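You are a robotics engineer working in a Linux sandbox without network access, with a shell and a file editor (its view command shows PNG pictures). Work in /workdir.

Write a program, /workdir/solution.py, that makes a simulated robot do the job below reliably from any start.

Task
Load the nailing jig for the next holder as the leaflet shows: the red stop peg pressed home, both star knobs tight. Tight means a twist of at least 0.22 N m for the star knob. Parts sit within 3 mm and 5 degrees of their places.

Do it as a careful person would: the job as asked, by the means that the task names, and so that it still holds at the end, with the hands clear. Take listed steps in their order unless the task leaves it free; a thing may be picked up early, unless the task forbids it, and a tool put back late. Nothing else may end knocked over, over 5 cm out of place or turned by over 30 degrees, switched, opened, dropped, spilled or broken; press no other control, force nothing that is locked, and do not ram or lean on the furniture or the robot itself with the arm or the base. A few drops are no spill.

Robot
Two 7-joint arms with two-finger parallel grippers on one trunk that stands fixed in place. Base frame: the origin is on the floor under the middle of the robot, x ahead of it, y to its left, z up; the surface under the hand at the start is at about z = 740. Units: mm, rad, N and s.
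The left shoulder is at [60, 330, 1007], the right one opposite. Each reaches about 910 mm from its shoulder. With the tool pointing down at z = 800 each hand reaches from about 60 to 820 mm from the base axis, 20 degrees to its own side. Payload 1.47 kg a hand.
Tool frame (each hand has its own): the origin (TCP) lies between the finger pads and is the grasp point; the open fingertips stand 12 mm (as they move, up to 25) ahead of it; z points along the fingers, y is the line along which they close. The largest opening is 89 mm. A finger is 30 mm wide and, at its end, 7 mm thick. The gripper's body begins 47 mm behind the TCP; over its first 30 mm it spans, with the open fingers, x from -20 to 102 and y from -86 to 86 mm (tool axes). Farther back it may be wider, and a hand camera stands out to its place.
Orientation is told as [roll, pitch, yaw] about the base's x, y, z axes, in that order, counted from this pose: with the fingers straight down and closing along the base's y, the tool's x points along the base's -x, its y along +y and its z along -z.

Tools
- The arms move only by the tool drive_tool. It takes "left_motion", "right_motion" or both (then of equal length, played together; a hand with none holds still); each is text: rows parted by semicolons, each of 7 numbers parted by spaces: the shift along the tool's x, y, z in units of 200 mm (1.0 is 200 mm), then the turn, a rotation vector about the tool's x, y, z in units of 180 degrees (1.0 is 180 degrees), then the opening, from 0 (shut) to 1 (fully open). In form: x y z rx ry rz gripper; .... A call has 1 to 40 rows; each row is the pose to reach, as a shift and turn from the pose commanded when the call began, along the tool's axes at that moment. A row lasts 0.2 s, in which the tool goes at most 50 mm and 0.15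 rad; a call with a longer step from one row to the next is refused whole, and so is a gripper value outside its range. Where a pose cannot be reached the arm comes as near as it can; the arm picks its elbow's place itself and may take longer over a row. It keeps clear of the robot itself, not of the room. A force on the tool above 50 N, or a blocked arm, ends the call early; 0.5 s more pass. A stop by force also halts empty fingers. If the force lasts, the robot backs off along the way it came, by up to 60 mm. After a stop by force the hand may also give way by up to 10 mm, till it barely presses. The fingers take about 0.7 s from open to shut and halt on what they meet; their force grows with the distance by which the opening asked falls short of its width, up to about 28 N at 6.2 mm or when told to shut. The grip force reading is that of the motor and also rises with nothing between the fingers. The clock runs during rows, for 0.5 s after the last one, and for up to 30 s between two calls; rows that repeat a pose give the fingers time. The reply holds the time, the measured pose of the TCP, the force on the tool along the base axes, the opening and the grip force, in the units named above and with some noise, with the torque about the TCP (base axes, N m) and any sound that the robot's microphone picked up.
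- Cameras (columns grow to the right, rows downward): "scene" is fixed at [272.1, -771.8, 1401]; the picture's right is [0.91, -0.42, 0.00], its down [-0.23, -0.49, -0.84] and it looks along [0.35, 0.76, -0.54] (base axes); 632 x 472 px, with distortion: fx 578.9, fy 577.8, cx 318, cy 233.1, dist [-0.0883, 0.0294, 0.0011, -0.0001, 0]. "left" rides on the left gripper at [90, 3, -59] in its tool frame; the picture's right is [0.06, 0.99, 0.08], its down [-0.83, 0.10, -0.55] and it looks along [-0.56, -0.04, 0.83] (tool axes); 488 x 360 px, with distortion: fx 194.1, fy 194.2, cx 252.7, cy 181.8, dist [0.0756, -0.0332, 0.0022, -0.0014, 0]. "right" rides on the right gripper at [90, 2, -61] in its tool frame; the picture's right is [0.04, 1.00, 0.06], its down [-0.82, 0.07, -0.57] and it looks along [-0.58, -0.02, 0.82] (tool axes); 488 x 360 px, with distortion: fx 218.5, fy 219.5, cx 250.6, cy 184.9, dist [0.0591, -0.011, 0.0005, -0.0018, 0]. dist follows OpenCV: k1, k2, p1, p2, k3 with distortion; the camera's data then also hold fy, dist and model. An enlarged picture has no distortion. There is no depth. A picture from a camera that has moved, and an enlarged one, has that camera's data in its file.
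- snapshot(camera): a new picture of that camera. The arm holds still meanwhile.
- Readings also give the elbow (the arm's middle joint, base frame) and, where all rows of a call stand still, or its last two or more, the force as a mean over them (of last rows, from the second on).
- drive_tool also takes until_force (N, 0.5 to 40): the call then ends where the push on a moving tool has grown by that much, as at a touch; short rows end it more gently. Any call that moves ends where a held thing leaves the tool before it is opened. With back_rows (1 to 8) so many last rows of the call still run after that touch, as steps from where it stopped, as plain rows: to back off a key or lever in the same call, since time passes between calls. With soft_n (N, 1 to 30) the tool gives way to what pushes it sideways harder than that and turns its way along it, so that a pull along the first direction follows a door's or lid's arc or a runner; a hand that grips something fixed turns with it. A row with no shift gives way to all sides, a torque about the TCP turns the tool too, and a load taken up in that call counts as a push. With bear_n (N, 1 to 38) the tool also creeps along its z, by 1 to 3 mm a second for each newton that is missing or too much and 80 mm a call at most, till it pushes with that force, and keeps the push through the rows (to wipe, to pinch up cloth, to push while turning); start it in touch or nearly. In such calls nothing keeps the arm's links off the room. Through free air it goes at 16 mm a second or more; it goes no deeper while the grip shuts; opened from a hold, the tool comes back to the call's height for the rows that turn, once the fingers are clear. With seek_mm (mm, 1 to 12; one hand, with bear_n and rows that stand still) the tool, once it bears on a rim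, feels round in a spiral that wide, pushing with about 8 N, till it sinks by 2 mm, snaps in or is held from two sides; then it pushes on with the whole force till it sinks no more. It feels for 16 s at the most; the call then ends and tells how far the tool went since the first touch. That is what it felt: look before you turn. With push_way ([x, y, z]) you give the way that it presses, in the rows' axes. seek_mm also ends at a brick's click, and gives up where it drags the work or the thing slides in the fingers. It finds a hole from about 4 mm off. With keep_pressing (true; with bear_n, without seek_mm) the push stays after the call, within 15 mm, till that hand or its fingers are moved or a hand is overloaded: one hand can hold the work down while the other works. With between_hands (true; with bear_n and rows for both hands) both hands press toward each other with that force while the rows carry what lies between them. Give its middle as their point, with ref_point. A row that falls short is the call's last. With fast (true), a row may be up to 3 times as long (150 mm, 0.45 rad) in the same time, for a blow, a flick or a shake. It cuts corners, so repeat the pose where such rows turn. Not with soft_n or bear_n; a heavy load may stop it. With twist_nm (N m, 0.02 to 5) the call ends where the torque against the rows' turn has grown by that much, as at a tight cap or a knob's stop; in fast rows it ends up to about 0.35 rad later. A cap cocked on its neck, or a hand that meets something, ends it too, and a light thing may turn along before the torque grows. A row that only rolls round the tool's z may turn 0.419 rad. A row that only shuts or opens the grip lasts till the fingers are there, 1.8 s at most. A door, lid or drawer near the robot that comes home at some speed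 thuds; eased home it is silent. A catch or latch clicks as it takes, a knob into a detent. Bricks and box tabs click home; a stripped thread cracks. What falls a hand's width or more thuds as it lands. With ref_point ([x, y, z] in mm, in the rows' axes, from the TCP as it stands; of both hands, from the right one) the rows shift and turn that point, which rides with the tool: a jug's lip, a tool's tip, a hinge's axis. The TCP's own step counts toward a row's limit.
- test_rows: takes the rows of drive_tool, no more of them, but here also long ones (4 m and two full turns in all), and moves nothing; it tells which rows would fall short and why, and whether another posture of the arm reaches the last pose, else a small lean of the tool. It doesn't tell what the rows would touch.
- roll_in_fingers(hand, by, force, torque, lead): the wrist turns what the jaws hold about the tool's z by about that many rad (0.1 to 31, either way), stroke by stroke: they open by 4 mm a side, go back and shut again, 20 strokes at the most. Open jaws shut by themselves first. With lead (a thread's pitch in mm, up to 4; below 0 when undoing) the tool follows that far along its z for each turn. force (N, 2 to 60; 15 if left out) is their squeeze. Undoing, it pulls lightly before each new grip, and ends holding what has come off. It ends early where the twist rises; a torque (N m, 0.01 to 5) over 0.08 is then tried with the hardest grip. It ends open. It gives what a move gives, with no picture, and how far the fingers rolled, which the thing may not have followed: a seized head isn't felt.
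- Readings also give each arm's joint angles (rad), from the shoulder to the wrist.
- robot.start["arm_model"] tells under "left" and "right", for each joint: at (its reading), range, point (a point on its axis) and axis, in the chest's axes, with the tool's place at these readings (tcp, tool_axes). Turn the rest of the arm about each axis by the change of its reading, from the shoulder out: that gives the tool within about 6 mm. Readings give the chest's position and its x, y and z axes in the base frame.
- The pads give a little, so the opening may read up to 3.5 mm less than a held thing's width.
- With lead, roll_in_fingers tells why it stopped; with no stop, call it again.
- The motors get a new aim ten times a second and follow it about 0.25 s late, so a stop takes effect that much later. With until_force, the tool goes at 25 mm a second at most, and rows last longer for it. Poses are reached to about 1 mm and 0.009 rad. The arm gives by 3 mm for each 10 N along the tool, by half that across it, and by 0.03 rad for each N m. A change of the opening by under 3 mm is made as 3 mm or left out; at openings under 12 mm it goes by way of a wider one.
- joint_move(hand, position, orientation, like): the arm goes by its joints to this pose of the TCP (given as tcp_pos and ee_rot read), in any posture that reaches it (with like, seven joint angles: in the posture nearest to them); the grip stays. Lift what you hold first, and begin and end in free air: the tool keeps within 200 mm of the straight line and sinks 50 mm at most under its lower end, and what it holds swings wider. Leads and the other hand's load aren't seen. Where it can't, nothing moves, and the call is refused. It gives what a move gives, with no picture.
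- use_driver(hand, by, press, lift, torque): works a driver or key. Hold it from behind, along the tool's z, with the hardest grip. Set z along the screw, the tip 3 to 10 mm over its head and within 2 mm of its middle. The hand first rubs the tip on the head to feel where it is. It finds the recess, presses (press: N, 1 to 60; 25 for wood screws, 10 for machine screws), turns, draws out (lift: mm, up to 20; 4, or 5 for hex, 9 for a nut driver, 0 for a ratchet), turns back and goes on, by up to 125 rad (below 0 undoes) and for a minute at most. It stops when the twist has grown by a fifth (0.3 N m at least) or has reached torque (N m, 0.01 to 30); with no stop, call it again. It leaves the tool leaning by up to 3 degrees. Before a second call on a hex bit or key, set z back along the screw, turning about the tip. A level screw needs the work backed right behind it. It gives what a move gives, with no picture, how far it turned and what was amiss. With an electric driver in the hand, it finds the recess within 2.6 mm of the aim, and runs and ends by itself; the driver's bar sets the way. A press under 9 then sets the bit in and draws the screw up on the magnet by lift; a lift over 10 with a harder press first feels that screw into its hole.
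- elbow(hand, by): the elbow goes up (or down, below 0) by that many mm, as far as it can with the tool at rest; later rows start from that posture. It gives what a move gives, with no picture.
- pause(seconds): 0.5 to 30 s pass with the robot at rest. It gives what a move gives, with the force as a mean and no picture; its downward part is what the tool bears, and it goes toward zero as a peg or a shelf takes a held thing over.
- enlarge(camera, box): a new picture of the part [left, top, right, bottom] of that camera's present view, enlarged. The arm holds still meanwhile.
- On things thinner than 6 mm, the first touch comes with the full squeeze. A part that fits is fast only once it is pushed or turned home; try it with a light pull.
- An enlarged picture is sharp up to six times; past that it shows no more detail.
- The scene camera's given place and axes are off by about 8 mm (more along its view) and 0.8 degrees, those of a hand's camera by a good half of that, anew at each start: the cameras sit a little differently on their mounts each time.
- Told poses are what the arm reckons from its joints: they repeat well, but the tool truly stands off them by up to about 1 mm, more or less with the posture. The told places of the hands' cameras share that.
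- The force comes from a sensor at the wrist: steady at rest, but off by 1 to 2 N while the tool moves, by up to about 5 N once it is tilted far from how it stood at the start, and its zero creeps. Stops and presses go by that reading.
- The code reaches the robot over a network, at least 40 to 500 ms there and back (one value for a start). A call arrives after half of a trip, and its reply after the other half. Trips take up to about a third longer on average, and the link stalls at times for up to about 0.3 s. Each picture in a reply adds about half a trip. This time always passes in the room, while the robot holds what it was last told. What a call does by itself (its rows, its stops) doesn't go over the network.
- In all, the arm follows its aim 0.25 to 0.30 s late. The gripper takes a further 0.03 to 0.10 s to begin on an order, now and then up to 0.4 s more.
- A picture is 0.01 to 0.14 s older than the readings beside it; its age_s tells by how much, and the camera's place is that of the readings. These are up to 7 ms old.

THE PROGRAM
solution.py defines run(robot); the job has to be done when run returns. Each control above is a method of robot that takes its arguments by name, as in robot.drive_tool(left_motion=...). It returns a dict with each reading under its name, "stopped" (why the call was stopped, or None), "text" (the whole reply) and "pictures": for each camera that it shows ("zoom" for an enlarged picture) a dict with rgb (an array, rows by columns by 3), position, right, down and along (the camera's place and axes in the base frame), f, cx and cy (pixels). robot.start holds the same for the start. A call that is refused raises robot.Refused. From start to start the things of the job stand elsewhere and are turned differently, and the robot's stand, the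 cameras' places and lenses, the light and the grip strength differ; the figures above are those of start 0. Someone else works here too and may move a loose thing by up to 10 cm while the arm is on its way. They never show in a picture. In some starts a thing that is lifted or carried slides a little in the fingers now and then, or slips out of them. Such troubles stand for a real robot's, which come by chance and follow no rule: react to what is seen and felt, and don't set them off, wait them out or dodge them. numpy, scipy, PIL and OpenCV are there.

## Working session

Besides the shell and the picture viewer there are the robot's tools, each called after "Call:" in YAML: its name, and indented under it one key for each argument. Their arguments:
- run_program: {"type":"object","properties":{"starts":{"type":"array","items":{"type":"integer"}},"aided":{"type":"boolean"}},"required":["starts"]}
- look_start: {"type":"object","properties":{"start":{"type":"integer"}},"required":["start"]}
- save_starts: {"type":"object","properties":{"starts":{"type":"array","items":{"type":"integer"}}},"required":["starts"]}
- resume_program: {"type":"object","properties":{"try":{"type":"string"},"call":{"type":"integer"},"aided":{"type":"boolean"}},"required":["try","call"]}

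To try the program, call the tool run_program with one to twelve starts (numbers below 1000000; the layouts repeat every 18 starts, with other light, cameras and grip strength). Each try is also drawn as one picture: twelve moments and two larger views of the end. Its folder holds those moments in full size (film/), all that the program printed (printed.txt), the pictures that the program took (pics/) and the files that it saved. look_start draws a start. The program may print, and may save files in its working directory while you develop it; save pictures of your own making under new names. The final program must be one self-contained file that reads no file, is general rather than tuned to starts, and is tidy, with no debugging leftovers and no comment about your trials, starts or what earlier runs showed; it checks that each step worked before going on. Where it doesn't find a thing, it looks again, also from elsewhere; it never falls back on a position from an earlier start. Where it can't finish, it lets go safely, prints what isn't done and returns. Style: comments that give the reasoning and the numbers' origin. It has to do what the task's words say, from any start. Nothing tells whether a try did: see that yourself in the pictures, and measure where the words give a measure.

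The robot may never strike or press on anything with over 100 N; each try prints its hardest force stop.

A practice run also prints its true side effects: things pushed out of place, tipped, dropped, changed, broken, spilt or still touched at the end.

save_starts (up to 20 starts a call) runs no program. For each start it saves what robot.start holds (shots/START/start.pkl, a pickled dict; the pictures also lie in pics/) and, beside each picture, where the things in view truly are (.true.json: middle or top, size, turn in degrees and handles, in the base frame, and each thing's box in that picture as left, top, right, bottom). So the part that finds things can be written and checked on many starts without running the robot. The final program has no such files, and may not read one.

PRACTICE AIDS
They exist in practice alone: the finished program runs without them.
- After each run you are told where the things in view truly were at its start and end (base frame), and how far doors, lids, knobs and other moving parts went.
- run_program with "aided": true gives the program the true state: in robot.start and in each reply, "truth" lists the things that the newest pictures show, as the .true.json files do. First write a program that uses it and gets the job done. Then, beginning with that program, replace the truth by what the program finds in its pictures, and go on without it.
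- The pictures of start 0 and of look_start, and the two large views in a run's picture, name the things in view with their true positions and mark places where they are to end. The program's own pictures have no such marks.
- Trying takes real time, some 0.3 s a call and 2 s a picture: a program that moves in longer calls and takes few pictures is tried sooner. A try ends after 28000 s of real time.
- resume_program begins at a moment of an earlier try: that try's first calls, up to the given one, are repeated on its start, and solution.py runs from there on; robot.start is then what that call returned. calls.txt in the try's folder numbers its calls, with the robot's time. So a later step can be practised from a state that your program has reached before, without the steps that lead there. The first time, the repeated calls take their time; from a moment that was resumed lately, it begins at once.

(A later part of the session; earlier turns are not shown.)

Call:
run_program:
  starts: [154,155,156,157,158,159,160,161,162,163,164,165]

```text
start 154: the program ran to its end; ended at 1201 s after 479 calls; force stops 0; side effects: none; picture: runs/052_start154/film.png
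truly, at the start (base frame, mm): side slat middle [610.0, 314.0, 772.0], turned -70.0 degrees; side slat middle [570.0, 299.0, 772.0], turned -70.0 degrees; tapered core middle [570.0, -253.0, 770.0], turned -66.0 degrees; face slat middle [650.0, 327.0, 789.0], turned -70.0 degrees; nail guide middle [756.0, -203.0, 756.0], turned -91.0 degrees; stop peg middle [486.0, 87.0, 797.0], turned 111.0 degrees; star knob middle [483.0, -18.0, 750.0], turned -104.0 degrees; star knob middle [548.0, -29.0, 750.0], turned -52.0 degrees; peg block middle [486.0, 87.0, 753.0], turned -60.0 degrees
truly, at the end (base frame, mm): side slat middle [618.0, 31.0, 798.0], turned -83.0 degrees; side slat middle [689.0, 34.0, 798.0], turned -93.0 degrees; tapered core middle [653.0, 32.0, 787.0], turned -88.0 degrees; face slat middle [654.0, 33.0, 833.0], turned -88.0 degrees; nail guide middle [653.0, 33.0, 850.0], turned -88.0 degrees; stop peg middle [594.0, 30.0, 793.0], turned -166.0 degrees; star knob middle [651.0, 100.0, 850.0], turned -64.0 degrees; star knob middle [656.0, -37.0, 850.0], turned -10.0 degrees; peg block middle [486.0, 87.0, 753.0], turned -60.0 degrees; slat stand middle [607.0, 312.0, 754.0], turned -69.0 degrees
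Could not seat the core: it has slipped out of the fingers.
Could not seat the core: it has slipped out of the fingers.
The jig is loaded.

start 155: the program ran to its end; ended at 1008 s after 400 calls; force stops 0; side effects: none; picture: runs/052_start155/film.png
truly, at the start (base frame, mm): side slat middle [596.0, 242.0, 767.0], turned 62.0 degrees; side slat middle [522.0, 283.0, 767.0], turned -118.0 degrees; tapered core middle [529.0, -230.0, 764.0], turned -102.0 degrees; face slat middle [559.0, 263.0, 783.0], turned 62.0 degrees; nail guide middle [707.0, -275.0, 750.0], turned -79.0 degrees; stop peg middle [460.0, 16.0, 790.0], turned 80.0 degrees; star knob middle [481.0, -39.0, 745.0], turned -71.0 degrees; star knob middle [449.0, -111.0, 745.0], turned -84.0 degrees; peg block middle [460.0, 16.0, 747.0], turned -84.0 degrees; slat stand middle [559.0, 263.0, 748.0], turned -118.0 degrees
truly, at the end (base frame, mm): side slat middle [625.0, -12.0, 792.0], turned -87.0 degrees; side slat middle [694.0, -14.0, 792.0], turned -96.0 degrees; tapered core middle [660.0, -13.0, 781.0], turned -91.0 degrees; face slat middle [660.0, -13.0, 826.0], turned -91.0 degrees; nail guide middle [659.0, -13.0, 843.0], turned -91.0 degrees; stop peg middle [602.0, -12.0, 787.0], turned 77.0 degrees; star knob middle [661.0, 53.0, 843.0], turned 37.0 degrees; star knob middle [658.0, -81.0, 843.0], turned -32.0 degrees; slat stand middle [554.0, 265.0, 748.0], turned -118.0 degrees; peg block middle [460.0, 16.0, 747.0], turned -84.0 degrees
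The jig is loaded.

start 156: the program ran to its end; ended at 1149 s after 411 calls; force stops 0; side effects: none; picture: runs/052_start156/film.png
truly, at the start (base frame, mm): side slat middle [609.0, 243.0, 765.0], turned -81.0 degrees; side slat middle [651.0, 249.0, 765.0], turned -81.0 degrees; tapered core middle [550.0, -304.0, 762.0], turned -54.0 degrees; face slat middle [566.0, 235.0, 782.0], turned -81.0 degrees; nail guide middle [708.0, -322.0, 748.0], turned -97.0 degrees; stop peg middle [477.0, 54.0, 789.0], turned -121.0 degrees; star knob middle [577.0, -185.0, 743.0], turned -121.0 degrees; star knob middle [480.0, -125.0, 743.0], turned -86.0 degrees; peg block middle [477.0, 54.0, 745.0], turned -89.0 degrees
truly, at the end (base frame, mm): side slat middle [616.0, -37.0, 791.0], turned -89.0 degrees; side slat middle [687.0, -42.0, 791.0], turned -99.0 degrees; tapered core middle [652.0, -41.0, 780.0], turned -94.0 degrees; face slat middle [652.0, -39.0, 826.0], turned -94.0 degrees; nail guide middle [651.0, -40.0, 843.0], turned -94.0 degrees; stop peg middle [592.0, -36.0, 786.0], turned -127.0 degrees; star knob middle [646.0, -109.0, 844.0], turned 135.0 degrees; star knob middle [656.0, 28.0, 844.0], turned -155.0 degrees; slat stand middle [608.0, 242.0, 746.0], turned -81.0 degrees; peg block middle [477.0, 54.0, 745.0], turned -89.0 degrees
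Could not seat the right knob: it is no longer where it was.
The jig is loaded.

start 157: the program ran to its end; ended at 1148 s after 460 calls; force stops 0; side effects: none; picture: runs/052_start157/film.png
truly, at the start (base frame, mm): side slat middle [644.0, 223.0, 777.0], turned -68.0 degrees; side slat middle [688.0, 240.0, 777.0], turned 112.0 degrees; tapered core middle [469.0, -276.0, 774.0], turned -111.0 degrees; face slat middle [602.0, 206.0, 795.0], turned 112.0 degrees; nail guide middle [671.0, -345.0, 759.0], turned -98.0 degrees; stop peg middle [508.0, 59.0, 803.0], turned -37.0 degrees; star knob middle [502.0, -56.0, 753.0], turned -105.0 degrees; star knob middle [467.0, -168.0, 753.0], turned -108.0 degrees; peg block middle [508.0, 59.0, 756.0], turned -96.0 degrees; slat stand middle [645.0, 223.0, 757.0], turned -68.0 degrees
truly, at the end (base frame, mm): side slat middle [701.0, -72.0, 805.0], turned -101.0 degrees; side slat middle [625.0, -64.0, 805.0], turned -92.0 degrees; tapered core middle [663.0, -69.0, 793.0], turned -96.0 degrees; face slat middle [663.0, -68.0, 842.0], turned -96.0 degrees; nail guide middle [662.0, -68.0, 861.0], turned -96.0 degrees; stop peg middle [600.0, -62.0, 799.0], turned -42.0 degrees; star knob middle [671.0, 5.0, 861.0], turned -49.0 degrees; star knob middle [655.0, -142.0, 861.0], turned -51.0 degrees; slat stand middle [644.0, 222.0, 757.0], turned -67.0 degrees; peg block middle [508.0, 59.0, 756.0], turned -96.0 degrees
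Could not seat the core: it has slipped out of the fingers.
The jig is loaded.

start 158: the program ran to its end; ended at 1128 s after 429 calls; force stops 0; side effects: none; picture: runs/052_start158/film.png
truly, at the start (base frame, mm): side slat middle [657.0, 327.0, 779.0], turned 92.0 degrees; side slat middle [570.0, 326.0, 779.0], turned -88.0 degrees; tapered core middle [597.0, -177.0, 777.0], turned -82.0 degrees; face slat middle [613.0, 327.0, 796.0], turned 92.0 degrees; nail guide middle [760.0, -233.0, 762.0], turned -116.0 degrees; stop peg middle [532.0, 145.0, 804.0], turned -40.0 degrees; star knob middle [517.0, -16.0, 757.0], turned -78.0 degrees; star knob middle [484.0, -111.0, 757.0], turned -98.0 degrees; peg block middle [532.0, 145.0, 760.0], turned -43.0 degrees; slat stand middle [613.0, 327.0, 761.0], turned -88.0 degrees
truly, at the end (base frame, mm): side slat middle [711.0, 57.0, 805.0], turned -91.0 degrees; side slat middle [638.0, 52.0, 805.0], turned -81.0 degrees; tapered core middle [675.0, 54.0, 794.0], turned -86.0 degrees; face slat middle [675.0, 54.0, 841.0], turned -86.0 degrees; nail guide middle [674.0, 54.0, 858.0], turned -86.0 degrees; stop peg middle [615.0, 49.0, 800.0], turned 16.0 degrees; star knob middle [669.0, 122.0, 858.0], turned -136.0 degrees; star knob middle [679.0, -15.0, 858.0], turned 148.0 degrees; peg block middle [532.0, 145.0, 760.0], turned -43.0 degrees; slat stand middle [612.0, 326.0, 761.0], turned -88.0 degrees
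Could not seat the core: it is no longer where it was.
The jig is loaded.

start 159: the program ran to its end; ended at 1101 s after 398 calls; force stops 0; side effects: none; picture: runs/052_start159/film.png
truly, at the start (base frame, mm): side slat middle [682.0, 247.0, 778.0], turned -111.0 degrees; side slat middle [604.0, 278.0, 778.0], turned -111.0 degrees; tapered core middle [526.0, -290.0, 776.0], turned -93.0 degrees; face slat middle [642.0, 261.0, 795.0], turned -111.0 degrees; nail guide middle [703.0, -281.0, 762.0], turned -59.0 degrees; stop peg middle [482.0, 89.0, 802.0], turned 84.0 degrees; star knob middle [500.0, -30.0, 757.0], turned -133.0 degrees; star knob middle [483.0, -99.0, 757.0], turned -98.0 degrees; peg block middle [482.0, 89.0, 759.0], turned -103.0 degrees
truly, at the end (base frame, mm): side slat middle [707.0, -32.0, 804.0], turned -97.0 degrees; side slat middle [637.0, -29.0, 804.0], turned -88.0 degrees; tapered core middle [672.0, -31.0, 793.0], turned -93.0 degrees; face slat middle [672.0, -30.0, 838.0], turned -93.0 degrees; nail guide middle [671.0, -31.0, 855.0], turned -93.0 degrees; stop peg middle [614.0, -29.0, 799.0], turned 79.0 degrees; star knob middle [675.0, 36.0, 855.0], turned -169.0 degrees; star knob middle [669.0, -98.0, 855.0], turned -173.0 degrees; peg block middle [482.0, 88.0, 759.0], turned -103.0 degrees; slat stand middle [642.0, 262.0, 760.0], turned -111.0 degrees
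The jig is loaded.

start 160: the program ran to its end; ended at 1089 s after 408 calls; force stops 0; side effects: none; picture: runs/052_start160/film.png
truly, at the start (base frame, mm): side slat middle [701.0, 253.0, 771.0], turned -118.0 degrees; side slat middle [663.0, 273.0, 771.0], turned -118.0 degrees; tapered core middle [577.0, -196.0, 769.0], turned -90.0 degrees; face slat middle [737.0, 232.0, 788.0], turned -118.0 degrees; nail guide middle [743.0, -204.0, 755.0], turned -88.0 degrees; stop peg middle [552.0, 141.0, 795.0], turned 79.0 degrees; star knob middle [533.0, 3.0, 750.0], turned -93.0 degrees; star knob middle [507.0, -108.0, 750.0], turned -124.0 degrees; peg block middle [552.0, 141.0, 752.0], turned -49.0 degrees; slat stand middle [700.0, 253.0, 753.0], turned -118.0 degrees
truly, at the end (base frame, mm): side slat middle [651.0, 7.0, 797.0], turned -84.0 degrees; side slat middle [723.0, 8.0, 797.0], turned -94.0 degrees; tapered core middle [687.0, 7.0, 786.0], turned -89.0 degrees; face slat middle [687.0, 7.0, 832.0], turned -89.0 degrees; nail guide middle [686.0, 7.0, 848.0], turned -89.0 degrees; stop peg middle [628.0, 6.0, 792.0], turned 139.0 degrees; star knob middle [686.0, 75.0, 849.0], turned -68.0 degrees; star knob middle [687.0, -61.0, 849.0], turned -70.0 degrees; peg block middle [552.0, 141.0, 752.0], turned -49.0 degrees; slat stand middle [700.0, 253.0, 753.0], turned -118.0 degrees
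The jig is loaded.

start 161: the program ran to its end; ended at 4392 s after 2797 calls; force stops 0; side effects: jg peg on the floor; picture: runs/052_start161/film.png
truly, at the start (base frame, mm): side slat middle [748.0, 257.0, 771.0], turned 75.0 degrees; side slat middle [704.0, 268.0, 771.0], turned 75.0 degrees; tapered core middle [563.0, -223.0, 769.0], turned -87.0 degrees; face slat middle [661.0, 279.0, 789.0], turned -105.0 degrees; nail guide middle [730.0, -235.0, 754.0], turned -67.0 degrees; stop peg middle [531.0, 65.0, 797.0], turned -44.0 degrees; star knob middle [507.0, 8.0, 748.0], turned -118.0 degrees; star knob middle [492.0, -73.0, 748.0], turned -142.0 degrees; peg block middle [531.0, 65.0, 751.0], turned -96.0 degrees; slat stand middle [705.0, 269.0, 752.0], turned -105.0 degrees
truly, at the end (base frame, mm): side slat middle [710.0, 3.0, 798.0], turned -94.0 degrees; side slat middle [635.0, 3.0, 798.0], turned -85.0 degrees; tapered core middle [672.0, 3.0, 787.0], turned -90.0 degrees; face slat middle [673.0, 3.0, 835.0], turned -90.0 degrees; nail guide middle [730.0, -235.0, 754.0], turned -67.0 degrees; stop peg middle [333.0, -39.0, 15.0], turned -152.0 degrees; star knob middle [507.0, 8.0, 748.0], turned -118.0 degrees; star knob middle [492.0, -73.0, 748.0], turned -142.0 degrees; peg block middle [531.0, 66.0, 751.0], turned -96.0 degrees; slat stand middle [704.0, 269.0, 752.0], turned -105.0 degrees
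Could not seat the stop peg: it has slipped out of the fingers.
Could not seat the stop peg: it is not to be found.
Could not seat the stop peg: it is not to be found.
Could not seat the stop peg: it is not to be found.
Could not seat the stop peg: it is not to be found.
Could not seat the stop peg: it is not to be found.
Could not seat the stop peg: it is not to be found.
Could not seat the stop peg: it is not to be found.
Could not seat the stop peg: it is not to be found.
Could not seat the stop peg: it is not to be found.
Could not seat the stop peg: it is not to be found.
Could not seat the stop peg: it is not to be found.
Not done: seat the stop peg; press the stop peg home; seat the nail guide; seat the left knob; tighten the left knob; seat the right knob; tighten the right knob; try the left knob again; try the right knob again.

start 162: the program ran to its end; ended at 1020 s after 400 calls; force stops 0; side effects: none; picture: runs/052_start162/film.png
truly, at the start (base frame, mm): side slat middle [616.0, 279.0, 772.0], turned -78.0 degrees; side slat middle [572.0, 270.0, 772.0], turned -78.0 degrees; tapered core middle [560.0, -251.0, 769.0], turned -83.0 degrees; face slat middle [661.0, 287.0, 790.0], turned -78.0 degrees; nail guide middle [689.0, -293.0, 754.0], turned -99.0 degrees; stop peg middle [476.0, 114.0, 797.0], turned 86.0 degrees; star knob middle [465.0, 6.0, 748.0], turned -91.0 degrees; star knob middle [467.0, -121.0, 748.0], turned -114.0 degrees; peg block middle [476.0, 114.0, 751.0], turned -60.0 degrees; slat stand middle [616.0, 278.0, 752.0], turned -78.0 degrees
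truly, at the end (base frame, mm): side slat middle [614.0, -3.0, 799.0], turned -87.0 degrees; side slat middle [690.0, -5.0, 799.0], turned -96.0 degrees; tapered core middle [652.0, -4.0, 787.0], turned -91.0 degrees; face slat middle [652.0, -4.0, 836.0], turned -92.0 degrees; nail guide middle [652.0, -4.0, 854.0], turned -91.0 degrees; stop peg middle [590.0, -3.0, 793.0], turned 82.0 degrees; star knob middle [654.0, 68.0, 855.0], turned -43.0 degrees; star knob middle [650.0, -78.0, 855.0], turned -38.0 degrees; peg block middle [476.0, 114.0, 751.0], turned -60.0 degrees; slat stand middle [615.0, 278.0, 752.0], turned -78.0 degrees
The jig is loaded.

start 163: the program ran to its end; ended at 1156 s after 418 calls; force stops 0; side effects: none; picture: runs/052_start163/film.png
truly, at the start (base frame, mm): side slat middle [597.0, 304.0, 772.0], turned -70.0 degrees; side slat middle [638.0, 318.0, 772.0], turned 110.0 degrees; tapered core middle [535.0, -209.0, 769.0], turned -56.0 degrees; face slat middle [556.0, 289.0, 789.0], turned 110.0 degrees; nail guide middle [708.0, -209.0, 755.0], turned -99.0 degrees; stop peg middle [509.0, 168.0, 796.0], turned -156.0 degrees; star knob middle [491.0, -23.0, 750.0], turned -94.0 degrees; star knob middle [506.0, -111.0, 750.0], turned -90.0 degrees; peg block middle [509.0, 168.0, 752.0], turned -61.0 degrees; slat stand middle [597.0, 303.0, 753.0], turned -70.0 degrees
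truly, at the end (base frame, mm): side slat middle [635.0, 30.0, 798.0], turned -84.0 degrees; side slat middle [708.0, 31.0, 798.0], turned -94.0 degrees; tapered core middle [672.0, 30.0, 787.0], turned -89.0 degrees; face slat middle [672.0, 30.0, 833.0], turned -89.0 degrees; nail guide middle [670.0, 30.0, 850.0], turned -89.0 degrees; stop peg middle [611.0, 29.0, 792.0], turned -98.0 degrees; star knob middle [670.0, 99.0, 851.0], turned -92.0 degrees; star knob middle [673.0, -40.0, 851.0], turned -87.0 degrees; peg block middle [509.0, 168.0, 752.0], turned -61.0 degrees; slat stand middle [589.0, 301.0, 753.0], turned -69.0 degrees
Could not seat the face slat: it is no longer where it was.
The jig is loaded.

start 164: the program ran to its end; ended at 985 s after 404 calls; force stops 0; side effects: none; picture: runs/052_start164/film.png
truly, at the start (base frame, mm): side slat middle [583.0, 296.0, 774.0], turned -87.0 degrees; side slat middle [539.0, 294.0, 774.0], turned -87.0 degrees; tapered core middle [518.0, -234.0, 771.0], turned -81.0 degrees; face slat middle [628.0, 297.0, 791.0], turned -87.0 degrees; nail guide middle [727.0, -285.0, 756.0], turned -84.0 degrees; stop peg middle [482.0, 123.0, 799.0], turned -17.0 degrees; star knob middle [482.0, -19.0, 751.0], turned -91.0 degrees; star knob middle [604.0, -230.0, 751.0], turned -105.0 degrees; peg block middle [482.0, 123.0, 753.0], turned -126.0 degrees
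truly, at the end (base frame, mm): side slat middle [620.0, 11.0, 801.0], turned -84.0 degrees; side slat middle [694.0, 11.0, 801.0], turned -94.0 degrees; tapered core middle [657.0, 11.0, 789.0], turned -89.0 degrees; face slat middle [658.0, 11.0, 837.0], turned -89.0 degrees; nail guide middle [656.0, 11.0, 854.0], turned -90.0 degrees; stop peg middle [596.0, 10.0, 795.0], turned 36.0 degrees; star knob middle [656.0, 81.0, 855.0], turned 77.0 degrees; star knob middle [658.0, -61.0, 855.0], turned 73.0 degrees; peg block middle [482.0, 123.0, 753.0], turned -126.0 degrees; slat stand middle [583.0, 295.0, 754.0], turned -87.0 degrees
The jig is loaded.

start 165: the program ran to its end; ended at 1051 s after 403 calls; force stops 0; side effects: none; picture: runs/052_start165/film.png
truly, at the start (base frame, mm): side slat middle [676.0, 308.0, 765.0], turned 84.0 degrees; side slat middle [590.0, 319.0, 765.0], turned -96.0 degrees; tapered core middle [480.0, -187.0, 763.0], turned -73.0 degrees; face slat middle [633.0, 314.0, 783.0], turned 84.0 degrees; nail guide middle [719.0, -225.0, 749.0], turned -78.0 degrees; stop peg middle [533.0, 88.0, 790.0], turned -179.0 degrees; star knob middle [440.0, -23.0, 743.0], turned -46.0 degrees; star knob middle [597.0, -178.0, 743.0], turned -61.0 degrees; peg block middle [533.0, 88.0, 746.0], turned -55.0 degrees; slat stand middle [633.0, 314.0, 747.0], turned -96.0 degrees
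truly, at the end (base frame, mm): side slat middle [692.0, 27.0, 792.0], turned -94.0 degrees; side slat middle [620.0, 26.0, 792.0], turned -84.0 degrees; tapered core middle [656.0, 26.0, 780.0], turned -89.0 degrees; face slat middle [656.0, 26.0, 827.0], turned -88.0 degrees; nail guide middle [656.0, 26.0, 844.0], turned -89.0 degrees; stop peg middle [597.0, 24.0, 786.0], turned -178.0 degrees; star knob middle [655.0, 95.0, 844.0], turned -58.0 degrees; star knob middle [658.0, -44.0, 844.0], turned -68.0 degrees; peg block middle [533.0, 88.0, 746.0], turned -55.0 degrees; slat stand middle [631.0, 314.0, 747.0], turned -96.0 degrees
The jig is loaded.
```

View /workdir/runs/052_start161/film.png

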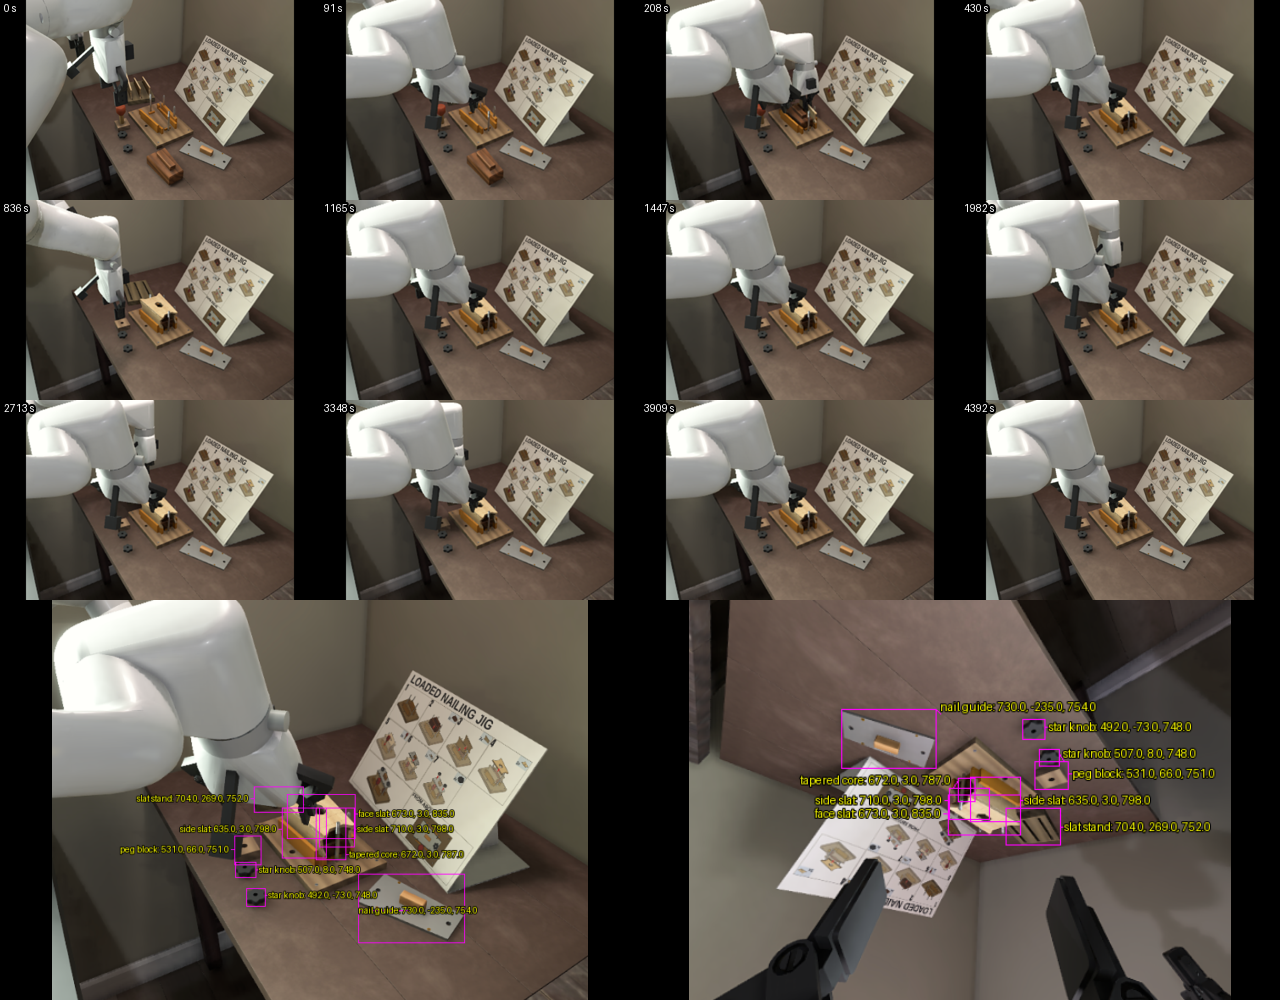

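```bash
cd /workdir/runs/052_start161; ls; ls pics | wc -l; sed -n 1,5p calls.txt | cut -c1-250; grep -n -i -E "thud|slip|left the" calls.txt | cut -c1-300 | head; df -h /workdir | tail -1
```

```text
calls.txt
film
film.png
pics
printed.txt
solution.py
2556
1 0.1 s snapshot
2 0.3 s snapshot
3 6.4 s joint_move
4 7.6 s joint_move
5 7.8 s enlarge
/dev/vda        252G   20G   62G  24% /
```

```bash
cd /workdir/runs/052_start161; awk '$2>380 && $2<640' calls.txt | cut -c1-200 | awk '{printf "%s | ", $0} END{print ""}' | fold -w 220; ls pics | sed -n 1,400p | grep png | tr '\n' ' ' | fold -w 220; ls film
```

```text
209 387.5 s joint_move | 210 389.4 s joint_move | 211 391.1 s drive_tool | 212 391.2 s enlarge | 213 391.4 s enlarge | 214 393.2 s drive_tool | 215 393.4 s enlarge | 216 393.6 s enlarge | 217 394.8 s drive_tool | 218 397
.9 s drive_tool | 219 399.4 s drive_tool | 220 401.8 s drive_tool | 221 403.6 s drive_tool | 222 405.7 s pause | 223 408.6 s drive_tool | 224 415.4 s joint_move | 225 416.2 s drive_tool | 226 416.4 s enlarge | 227 417.6 
s drive_tool | 228 417.7 s enlarge | 229 419.3 s drive_tool | 230 419.4 s enlarge | 231 420.8 s drive_tool | 232 420.9 s enlarge | 233 422.3 s drive_tool | 234 422.5 s enlarge | 235 426.7 s joint_move | 236 427.6 s drive
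_tool | 237 427.8 s enlarge | 238 428.9 s drive_tool | 239 429.1 s enlarge | 240 430.5 s drive_tool | 241 430.6 s enlarge | 242 432.0 s drive_tool | 243 432.1 s enlarge | 244 433.5 s drive_tool | 245 433.7 s enlarge | 24
6 438.8 s joint_move | 247 439.7 s drive_tool | 248 439.8 s enlarge | 249 441.0 s drive_tool | 250 441.1 s enlarge | 251 442.6 s drive_tool | 252 442.8 s enlarge | 253 444.3 s drive_tool | 254 444.4 s enlarge | 255 445.8
 s drive_tool | 256 446.0 s enlarge | 257 450.8 s joint_move | 258 450.9 s enlarge | 259 451.3 s enlarge | 260 451.7 s enlarge | 261 451.9 s enlarge | 262 459.0 s joint_move | 263 465.1 s joint_move | 264 465.2 s enlarge
 | 265 465.7 s enlarge | 266 466.0 s enlarge | 267 466.3 s enlarge | 268 467.9 s joint_move | 269 468.8 s drive_tool | 270 469.0 s enlarge | 271 470.2 s drive_tool | 272 470.3 s enlarge | 273 471.7 s drive_tool | 274 471
.9 s enlarge | 275 473.3 s drive_tool | 276 473.4 s enlarge | 277 474.8 s drive_tool | 278 474.9 s enlarge | 279 478.8 s joint_move | 280 479.7 s drive_tool | 281 479.9 s enlarge | 282 481.1 s drive_tool | 283 481.2 s en
large | 284 482.8 s drive_tool | 285 482.9 s enlarge | 286 484.3 s drive_tool | 287 484.5 s enlarge | 288 485.9 s drive_tool | 289 486.0 s enlarge | 290 495.2 s joint_move | 291 501.5 s joint_move | 292 502.4 s drive_too
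l | 293 502.6 s enlarge | 294 503.9 s drive_tool | 295 504.0 s enlarge | 296 505.4 s drive_tool | 297 505.6 s enlarge | 298 507.0 s drive_tool | 299 507.1 s enlarge | 300 508.6 s drive_tool | 301 508.7 s enlarge | 302 51
2.2 s joint_move | 303 513.1 s drive_tool | 304 513.3 s enlarge | 305 514.5 s drive_tool | 306 514.8 s enlarge | 307 516.2 s drive_tool | 308 516.4 s enlarge | 309 517.8 s drive_tool | 310 517.9 s enlarge | 311 519.3 s d
rive_tool | 312 519.4 s enlarge | 313 524.9 s joint_move | 314 525.8 s drive_tool | 315 526.0 s enlarge | 316 527.3 s drive_tool | 317 527.5 s enlarge | 318 528.9 s drive_tool | 319 529.0 s enlarge | 320 530.4 s drive_to
ol | 321 530.6 s enlarge | 322 532.0 s drive_tool | 323 532.1 s enlarge | 324 535.9 s enlarge | 325 544.4 s joint_move | 326 550.7 s joint_move | 327 551.6 s drive_tool | 328 551.8 s enlarge | 329 553.0 s drive_tool | 33
0 553.1 s enlarge | 331 554.5 s drive_tool | 332 554.7 s enlarge | 333 556.1 s drive_tool | 334 556.2 s enlarge | 335 557.6 s drive_tool | 336 557.9 s enlarge | 337 568.6 s joint_move | 338 574.9 s joint_move | 339 575.8
 s drive_tool | 340 576.0 s enlarge | 341 577.2 s drive_tool | 342 577.3 s enlarge | 343 578.7 s drive_tool | 344 578.8 s enlarge | 345 580.2 s drive_tool | 346 580.4 s enlarge | 347 581.7 s drive_tool | 348 581.9 s enla
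rge | 349 594.4 s joint_move | 350 600.8 s joint_move | 351 601.6 s drive_tool | 352 601.8 s enlarge | 353 603.0 s drive_tool | 354 603.2 s enlarge | 355 604.6 s drive_tool | 356 604.7 s enlarge | 357 606.1 s drive_tool 
| 358 606.3 s enlarge | 359 607.7 s drive_tool | 360 607.8 s enlarge | 361 611.6 s joint_move | 362 612.5 s drive_tool | 363 612.7 s enlarge | 364 613.9 s drive_tool | 365 614.2 s enlarge | 366 615.6 s drive_tool | 367 6
15.7 s enlarge | 368 617.1 s drive_tool | 369 617.3 s enlarge | 370 618.6 s drive_tool | 371 618.8 s enlarge | 372 628.4 s joint_move | 373 634.8 s joint_move | 374 635.7 s drive_tool | 375 635.8 s enlarge | 376 637.0 s 
drive_tool | 377 637.2 s enlarge | 378 638.6 s drive_tool | 379 638.7 s enlarge | 
000_left.png 000_right.png 000_scene.png 001_left.png 002_right.png 006_zoom.png 007_zoom.png 008_zoom.png 011_zoom.png 013_zoom.png 016_zoom.png 021_zoom.png 022_zoom.png 023_zoom.png 025_zoom.png 028_zoom.png 030_zoom.
png 033_zoom.png 034_zoom.png 035_zoom.png 036_zoom.png 037_zoom.png 038_zoom.png 039_zoom.png 040_zoom.png 041_zoom.png 042_zoom.png 044_zoom.png 045_zoom.png 046_zoom.png 051_zoom.png 052_zoom.png 053_zoom.png 054_zoom
.png 055_zoom.png 056_zoom.png 057_zoom.png 059_zoom.png 060_zoom.png 061_zoom.png 062_zoom.png 068_zoom.png 069_zoom.png 071_zoom.png 072_zoom.png 082_zoom.png 083_zoom.png 084_zoom.png 085_zoom.png 088_zoom.png 089_zoo
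m.png 090_zoom.png 091_zoom.png 098_zoom.png 099_zoom.png 1001_zoom.png 1003_zoom.png 1005_zoom.png 1007_zoom.png 100_zoom.png 1010_zoom.png 1012_zoom.png 1014_zoom.png 1016_zoom.png 1018_zoom.png 101_zoom.png 1020_zoom.
png 1021_zoom.png 1022_zoom.png 1023_zoom.png 1026_zoom.png 1027_zoom.png 1028_zoom.png 1029_zoom.png 1032_zoom.png 1034_zoom.png 1036_zoom.png 1038_zoom.png 1040_zoom.png 1043_zoom.png 1045_zoom.png 1047_zoom.png 1049_z
oom.png 1051_zoom.png 1055_zoom.png 1057_zoom.png 1059_zoom.png 1061_zoom.png 1063_zoom.png 1067_zoom.png 1069_zoom.png 1071_zoom.png 1073_zoom.png 1075_zoom.png 1078_zoom.png 1080_zoom.png 1082_zoom.png 1084_zoom.png 10
86_zoom.png 1087_zoom.png 1091_zoom.png 1093_zoom.png 1095_zoom.png 1097_zoom.png 1099_zoom.png 109_zoom.png 1103_zoom.png 1105_zoom.png 1107_zoom.png 1109_zoom.png 1111_zoom.png 1116_zoom.png 1118_zoom.png 111_zoom.png 
1120_zoom.png 1122_zoom.png 1124_zoom.png 1127_zoom.png 1129_zoom.png 112_zoom.png 1131_zoom.png 1133_zoom.png 1135_zoom.png 1139_zoom.png 1141_zoom.png 1143_zoom.png 1145_zoom.png 1147_zoom.png 1150_zoom.png 1152_zoom.p
ng 1154_zoom.png 1156_zoom.png 1158_zoom.png 115_zoom.png 1162_zoom.png 1164_zoom.png 1166_zoom.png 1168_zoom.png 116_zoom.png 1170_zoom.png 1175_zoom.png 1177_zoom.png 1179_zoom.png 1181_zoom.png 1183_zoom.png 1184_zoom
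.png 1188_zoom.png 1190_zoom.png 1192_zoom.png 1194_zoom.png 1196_zoom.png 1199_zoom.png 1201_zoom.png 1203_zoom.png 1205_zoom.png 1207_zoom.png 1208_zoom.png 1211_zoom.png 1213_zoom.png 1215_zoom.png 1217_zoom.png 1219_
zoom.png 1225_zoom.png 1227_zoom.png 1229_zoom.png 1231_zoom.png 1233_zoom.png 1237_zoom.png 1239_zoom.png 1241_zoom.png 1243_zoom.png 1245_zoom.png 1248_zoom.png 1250_zoom.png 1252_zoom.png 1254_zoom.png 1256_zoom.png 1
258_zoom.png 1259_zoom.png 1260_zoom.png 1261_zoom.png 1264_zoom.png 1265_zoom.png 1266_zoom.png 1267_zoom.png 1270_zoom.png 1272_zoom.png 1274_zoom.png 1276_zoom.png 1278_zoom.png 1281_zoom.png 1283_zoom.png 1285_zoom.p
ng 1287_zoom.png 1289_zoom.png 128_zoom.png 1293_zoom.png 1295_zoom.png 1297_zoom.png 1299_zoom.png 00_0s.png
01_91s.png
02_208s.png
03_430s.png
04_836s.png
05_1165s.png
06_1447s.png
07_1982s.png
08_2713s.png
09_3348s.png
10_3909s.png
11_4392s.png
```

```bash
cd /workdir/dev; wc -l src/*; grep -n "^def \|^class \|    def " src/p*.py | cut -c1-130
```

```text
   226 src/p1_geo.py
   184 src/p2_shapes.py
   399 src/p3_vision.py
   212 src/p4_arm.py
   335 src/p5_plan.py
   343 src/p6_bench.py
   452 src/p7_job.py
  2151 total
src/p1_geo.py:31:def shift(x=0.0, y=0.0, z=0.0):
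src/p1_geo.py:37:def turn(axis, degrees):
src/p1_geo.py:43:def frame(x, y, z, origin):
src/p1_geo.py:50:def inv(T):
src/p1_geo.py:54:def apply(T, points):
src/p1_geo.py:58:def scaled(pose, scale):
src/p1_geo.py:63:def raised(pose, height):
src/p1_geo.py:67:def unit(v):
src/p1_geo.py:71:def step_of(six):
src/p1_geo.py:76:def six_of(T):
src/p1_geo.py:81:def spread(mm, degrees):
src/p1_geo.py:86:def differ(a, b, mm, degrees):
src/p1_geo.py:91:def yaw_of(T):
src/p1_geo.py:95:def wrap(degrees):
src/p1_geo.py:99:def angle(a, b):
src/p1_geo.py:103:def levelled(pose, upward=EZ):
src/p1_geo.py:112:class Shape:
src/p1_geo.py:115:    def __init__(self):
src/p1_geo.py:122:    def loft(self, rings, place=np.eye(4), smooth=(), round_rings=(), caps=True):
src/p1_geo.py:152:    def prism(self, outline, low, high, place=np.eye(4), **style):
src/p1_geo.py:155:    def lathe(self, profile, place=np.eye(4), **style):
src/p1_geo.py:159:    def mark(self, outline, place):
src/p1_geo.py:167:    def samples(self, spacing):
src/p1_geo.py:182:    def surface(self, spacing):
src/p1_geo.py:197:    def corners(self):
src/p1_geo.py:202:    def triangles(self):
src/p1_geo.py:208:def level(outline, z):
src/p1_geo.py:213:def circle(radius, count=36):
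src/p1_geo.py:218:def oblong(x, y):
src/p1_geo.py:223:def mirrored(half):
src/p2_shapes.py:24:def side_frame(side):
src/p2_shapes.py:29:def jig_shape():
src/p2_shapes.py:51:def tapered(length, width, degrees=TAPER):
src/p2_shapes.py:57:def add_handle(shape, length, width, low, high, radius):
src/p2_shapes.py:59:    def ring(inset, z):
src/p2_shapes.py:70:def core_shape():
src/p2_shapes.py:77:def guide_shape():
src/p2_shapes.py:87:def slat_shape(length, width, degrees, ears, notch_x, notch_y):
src/p2_shapes.py:99:def knob_shape():
src/p2_shapes.py:101:    def star(inset, z):
src/p2_shapes.py:116:def peg_shape():
src/p2_shapes.py:121:def leanings(slat):
src/p2_shapes.py:127:def rack_shape():
src/p2_shapes.py:135:def tip_ahead(opening):
src/p2_shapes.py:142:def finger_shape(opening):
src/p2_shapes.py:144:    def blade(width, end, radius):
src/p2_shapes.py:159:def hand_shape(opening):
src/p2_shapes.py:170:def camera_shape(x, y, z):
src/p3_vision.py:6:class Body:
src/p3_vision.py:9:    def __init__(self, shape, pose, scale=1.0, arm=None):
src/p3_vision.py:16:    def surface(self, spacing):
src/p3_vision.py:19:    def matrix(self, view):
src/p3_vision.py:28:class Outlook:
src/p3_vision.py:31:    def __init__(self, arm, arms):
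src/p3_vision.py:44:    def camera(self):
src/p3_vision.py:47:    def project(self, q):
src/p3_vision.py:50:    def visible(self, body, others, spacing):
src/p3_vision.py:66:class View(Outlook):
src/p3_vision.py:69:    def __init__(self, arm, arms, picture):
src/p3_vision.py:81:    def without(self, bodies):
src/p3_vision.py:90:    def top_view(self, image, corner, cell, size):
src/p3_vision.py:96:    def edges_near(self, at, along, reach):
src/p3_vision.py:113:def faces_us(samples, rays):
src/p3_vision.py:119:def hidden(points, faces):
src/p3_vision.py:131:def gliding(body, normal, mm, degrees):
src/p3_vision.py:137:def fit(views, free, others=(), reaches=(3, 2, 1.2, 0.8), calibrate=False, spacing=1.5):
src/p3_vision.py:205:def support(views, body, others=(), crosswise=False):
src/p3_vision.py:225:def edge_field(image):
src/p3_vision.py:233:def agreement(field, heading):
src/p3_vision.py:240:def grid(ranges, cell):
src/p3_vision.py:248:def scan(views, body, moves, others=(), cell=1.5, count=3):
src/p3_vision.py:273:def choose(views, body, poses, uncertain, others=(), reaches=(3, 2, 1.2, 0.8)):
src/p3_vision.py:289:def search(view, body, yaws, low, high, count, known=()):
src/p3_vision.py:336:def relief(views, heights):
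src/p3_vision.py:339:    def window(image):
src/p3_vision.py:360:def clumps(points, radius, count):
src/p3_vision.py:362:    def crowd(radius):
src/p3_vision.py:374:def matches(points, body, floor, count):
src/p4_arm.py:12:class Trouble(Exception):
src/p4_arm.py:16:def pointing_down(x, y, z, yaw):
src/p4_arm.py:21:def camera_pose(picture):
src/p4_arm.py:26:class Arm:
src/p4_arm.py:29:    def __init__(self, robot, readings, side):
src/p4_arm.py:44:    def call(self, name, **arguments):
src/p4_arm.py:52:    def read(self, name):
src/p4_arm.py:56:    def tool(self):
src/p4_arm.py:61:    def opening(self):
src/p4_arm.py:64:    def true_grip(self):
src/p4_arm.py:68:    def outline(self, opening):
src/p4_arm.py:74:    def bulk(self):
src/p4_arm.py:78:    def chain(self, joints):
src/p4_arm.py:88:    def posture(self, goal):
src/p4_arm.py:119:    def follows(self, poses):
src/p4_arm.py:127:    def drawn_in(self, tool, most):
src/p4_arm.py:133:    def drive(self, poses, **stops):
src/p4_arm.py:144:    def go(self, goal, speed=30.0, **stops):
src/p4_arm.py:153:    def feel(self, goal, force, speed=1.5):
src/p4_arm.py:161:    def swing(self, goal, splits=3):
src/p4_arm.py:180:    def rest_force(self):
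src/p4_arm.py:185:    def open_to(self, opening):
src/p4_arm.py:189:    def boxes(self, points, margin, count):
src/p4_arm.py:197:        def share(group):
src/p5_plan.py:6:def side_seat(side):
src/p5_plan.py:41:def back(tool, distance):
src/p5_plan.py:46:def pinches(kind, s):
src/p5_plan.py:54:    def across(half, taper, x):
src/p5_plan.py:95:def grips_on(kind, scale):
src/p5_plan.py:104:def tilt_of(tool):
src/p5_plan.py:108:def strain(arm, tool):
src/p5_plan.py:117:def on_table(jig, points):
src/p5_plan.py:122:def lane(body, ahead):
src/p5_plan.py:128:class Obstacles:
src/p5_plan.py:131:    def __init__(self, points, planes=()):
src/p5_plan.py:134:    def miss(self, points, gap):
src/p5_plan.py:141:    def let_by(self, arm, tool, opening, gaps=(1.5, 5.0)):
src/p5_plan.py:146:class Ways:
src/p5_plan.py:149:    def __init__(self, arms, part, jig, room, table, whim):
src/p5_plan.py:160:    def access(self, arm, grip, pose):
src/p5_plan.py:171:    def opening(self, arm, grip, lets_by):
src/p5_plan.py:173:        def passes(tool, opening):
src/p5_plan.py:182:    def seats_for(self, grip):
src/p5_plan.py:187:    def seat_cost(self, arm, grip):
src/p5_plan.py:190:    def placing(self, arm, grip):
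src/p5_plan.py:198:    def last_grips(self, arm):
src/p5_plan.py:206:    def passing(self, giver, held, limit=np.inf):
src/p5_plan.py:222:    def meeting(self, giver, held, taker, grip):
src/p5_plan.py:241:    def first_grips(self, pose):
src/p5_plan.py:246:    def straight(self, pose):
src/p5_plan.py:255:    def roundabout(self, pose):
src/p5_plan.py:266:    def freed(self, body, move):
src/p5_plan.py:277:    def has_room(self, body, move):
src/p5_plan.py:283:    def tracks(self, body):
src/p5_plan.py:295:    def stroke(self, hands, track, dragging):
src/p5_plan.py:303:    def push(self, body, ahead, distance):
src/p5_plan.py:314:    def drag(self, body, track):
src/p5_plan.py:326:    def shoving(self, body):
src/p6_bench.py:10:class Bench:
src/p6_bench.py:13:    def __init__(self, robot):
src/p6_bench.py:24:    def scale(self):
src/p6_bench.py:28:    def table(self):
src/p6_bench.py:31:    def body(self, kind, pose):
src/p6_bench.py:34:    def lying(self, kind):
src/p6_bench.py:38:    def waiting(self, kind):
src/p6_bench.py:42:    def things(self, but=None):
src/p6_bench.py:46:    def room(self, but=None):
src/p6_bench.py:51:    def on_jig(self, body):
src/p6_bench.py:56:    def other(self, arm):
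src/p6_bench.py:59:    def headroom(self, arm, tool):
src/p6_bench.py:64:    def aloft(self, arm, tool, extra=0.0):
src/p6_bench.py:74:    def travel(self, arm, goal):
src/p6_bench.py:96:    def park(self, arm):
src/p6_bench.py:102:    def visit(self, arm, goal):
src/p6_bench.py:108:    def pictures(self, arm, points=None, margin=5.0, count=1):
src/p6_bench.py:114:    def look(self, arm, bodies, margin, count):
src/p6_bench.py:120:    def survey(self, arm):
src/p6_bench.py:126:    def calibrate(self, arm):
src/p6_bench.py:158:    def sight(self, arm, body, count=2, moves=None, aside=()):
src/p6_bench.py:166:    def size_up(self, way, body, free_side, moves=None):
src/p6_bench.py:179:    def reckon(self, pose):
src/p6_bench.py:185:    def gauge(self, arm, body, moves, uncertain, also=()):
src/p6_bench.py:216:    def find_leaflet(self, views):
src/p6_bench.py:229:    def find_resting(self, arm, kind, count):
src/p6_bench.py:251:    def find_block(self, arm, peg):
src/p6_bench.py:260:    def find_racked(self, arm):
src/p6_bench.py:283:    def is_there(self, arm, body, aside):
src/p6_bench.py:298:    def scour(self, kind, spot):
src/p6_bench.py:330:    def stock(self, kind, thorough=True):
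src/p7_job.py:6:class Job(Bench):
src/p7_job.py:9:    def __init__(self, robot):
src/p7_job.py:17:    def seat(self, part):
src/p7_job.py:20:    def ways(self, part, body=None):
src/p7_job.py:24:    def begin(self):
src/p7_job.py:35:    def forget(self, body, stray=False):
src/p7_job.py:44:    def take(self, way, body):
src/p7_job.py:64:    def pick(self, way, body):
src/p7_job.py:81:    def fetch(self, part):
src/p7_job.py:106:    def shove(self, arm, start, track, dragging):
src/p7_job.py:122:    def slides(self, arm):
src/p7_job.py:130:    def hand_over(self, giver, way):
src/p7_job.py:149:    def regrip(self, arm, ways):
src/p7_job.py:155:    def measure(self, arm):
src/p7_job.py:160:    def lower(self, part, way, ways):
src/p7_job.py:163:        def goal():
src/p7_job.py:189:    def release(self, arm, opening):
src/p7_job.py:197:    def resting_places(self, arm, room):
src/p7_job.py:213:    def put_down(self, arm):
src/p7_job.py:226:    def examine(self, arm, part):
src/p7_job.py:237:    def confirm(self, arm, part):
src/p7_job.py:252:    def over_jig(self, arm):
src/p7_job.py:256:    def review(self):
src/p7_job.py:266:    def clear(self, due, hinders):
src/p7_job.py:279:    def load(self, part):
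src/p7_job.py:303:    def upright_over(self, body, place, width, yaws):
src/p7_job.py:313:    def press(self, part):
src/p7_job.py:346:    def engage(self, arm):
src/p7_job.py:361:    def tighten(self, part):
src/p7_job.py:394:    def steps(self):
src/p7_job.py:409:    def recover(self, let_go):
src/p7_job.py:423:    def attempt(self, name, action):
src/p7_job.py:432:    def run(self):
src/p7_job.py:451:def run(robot):
```

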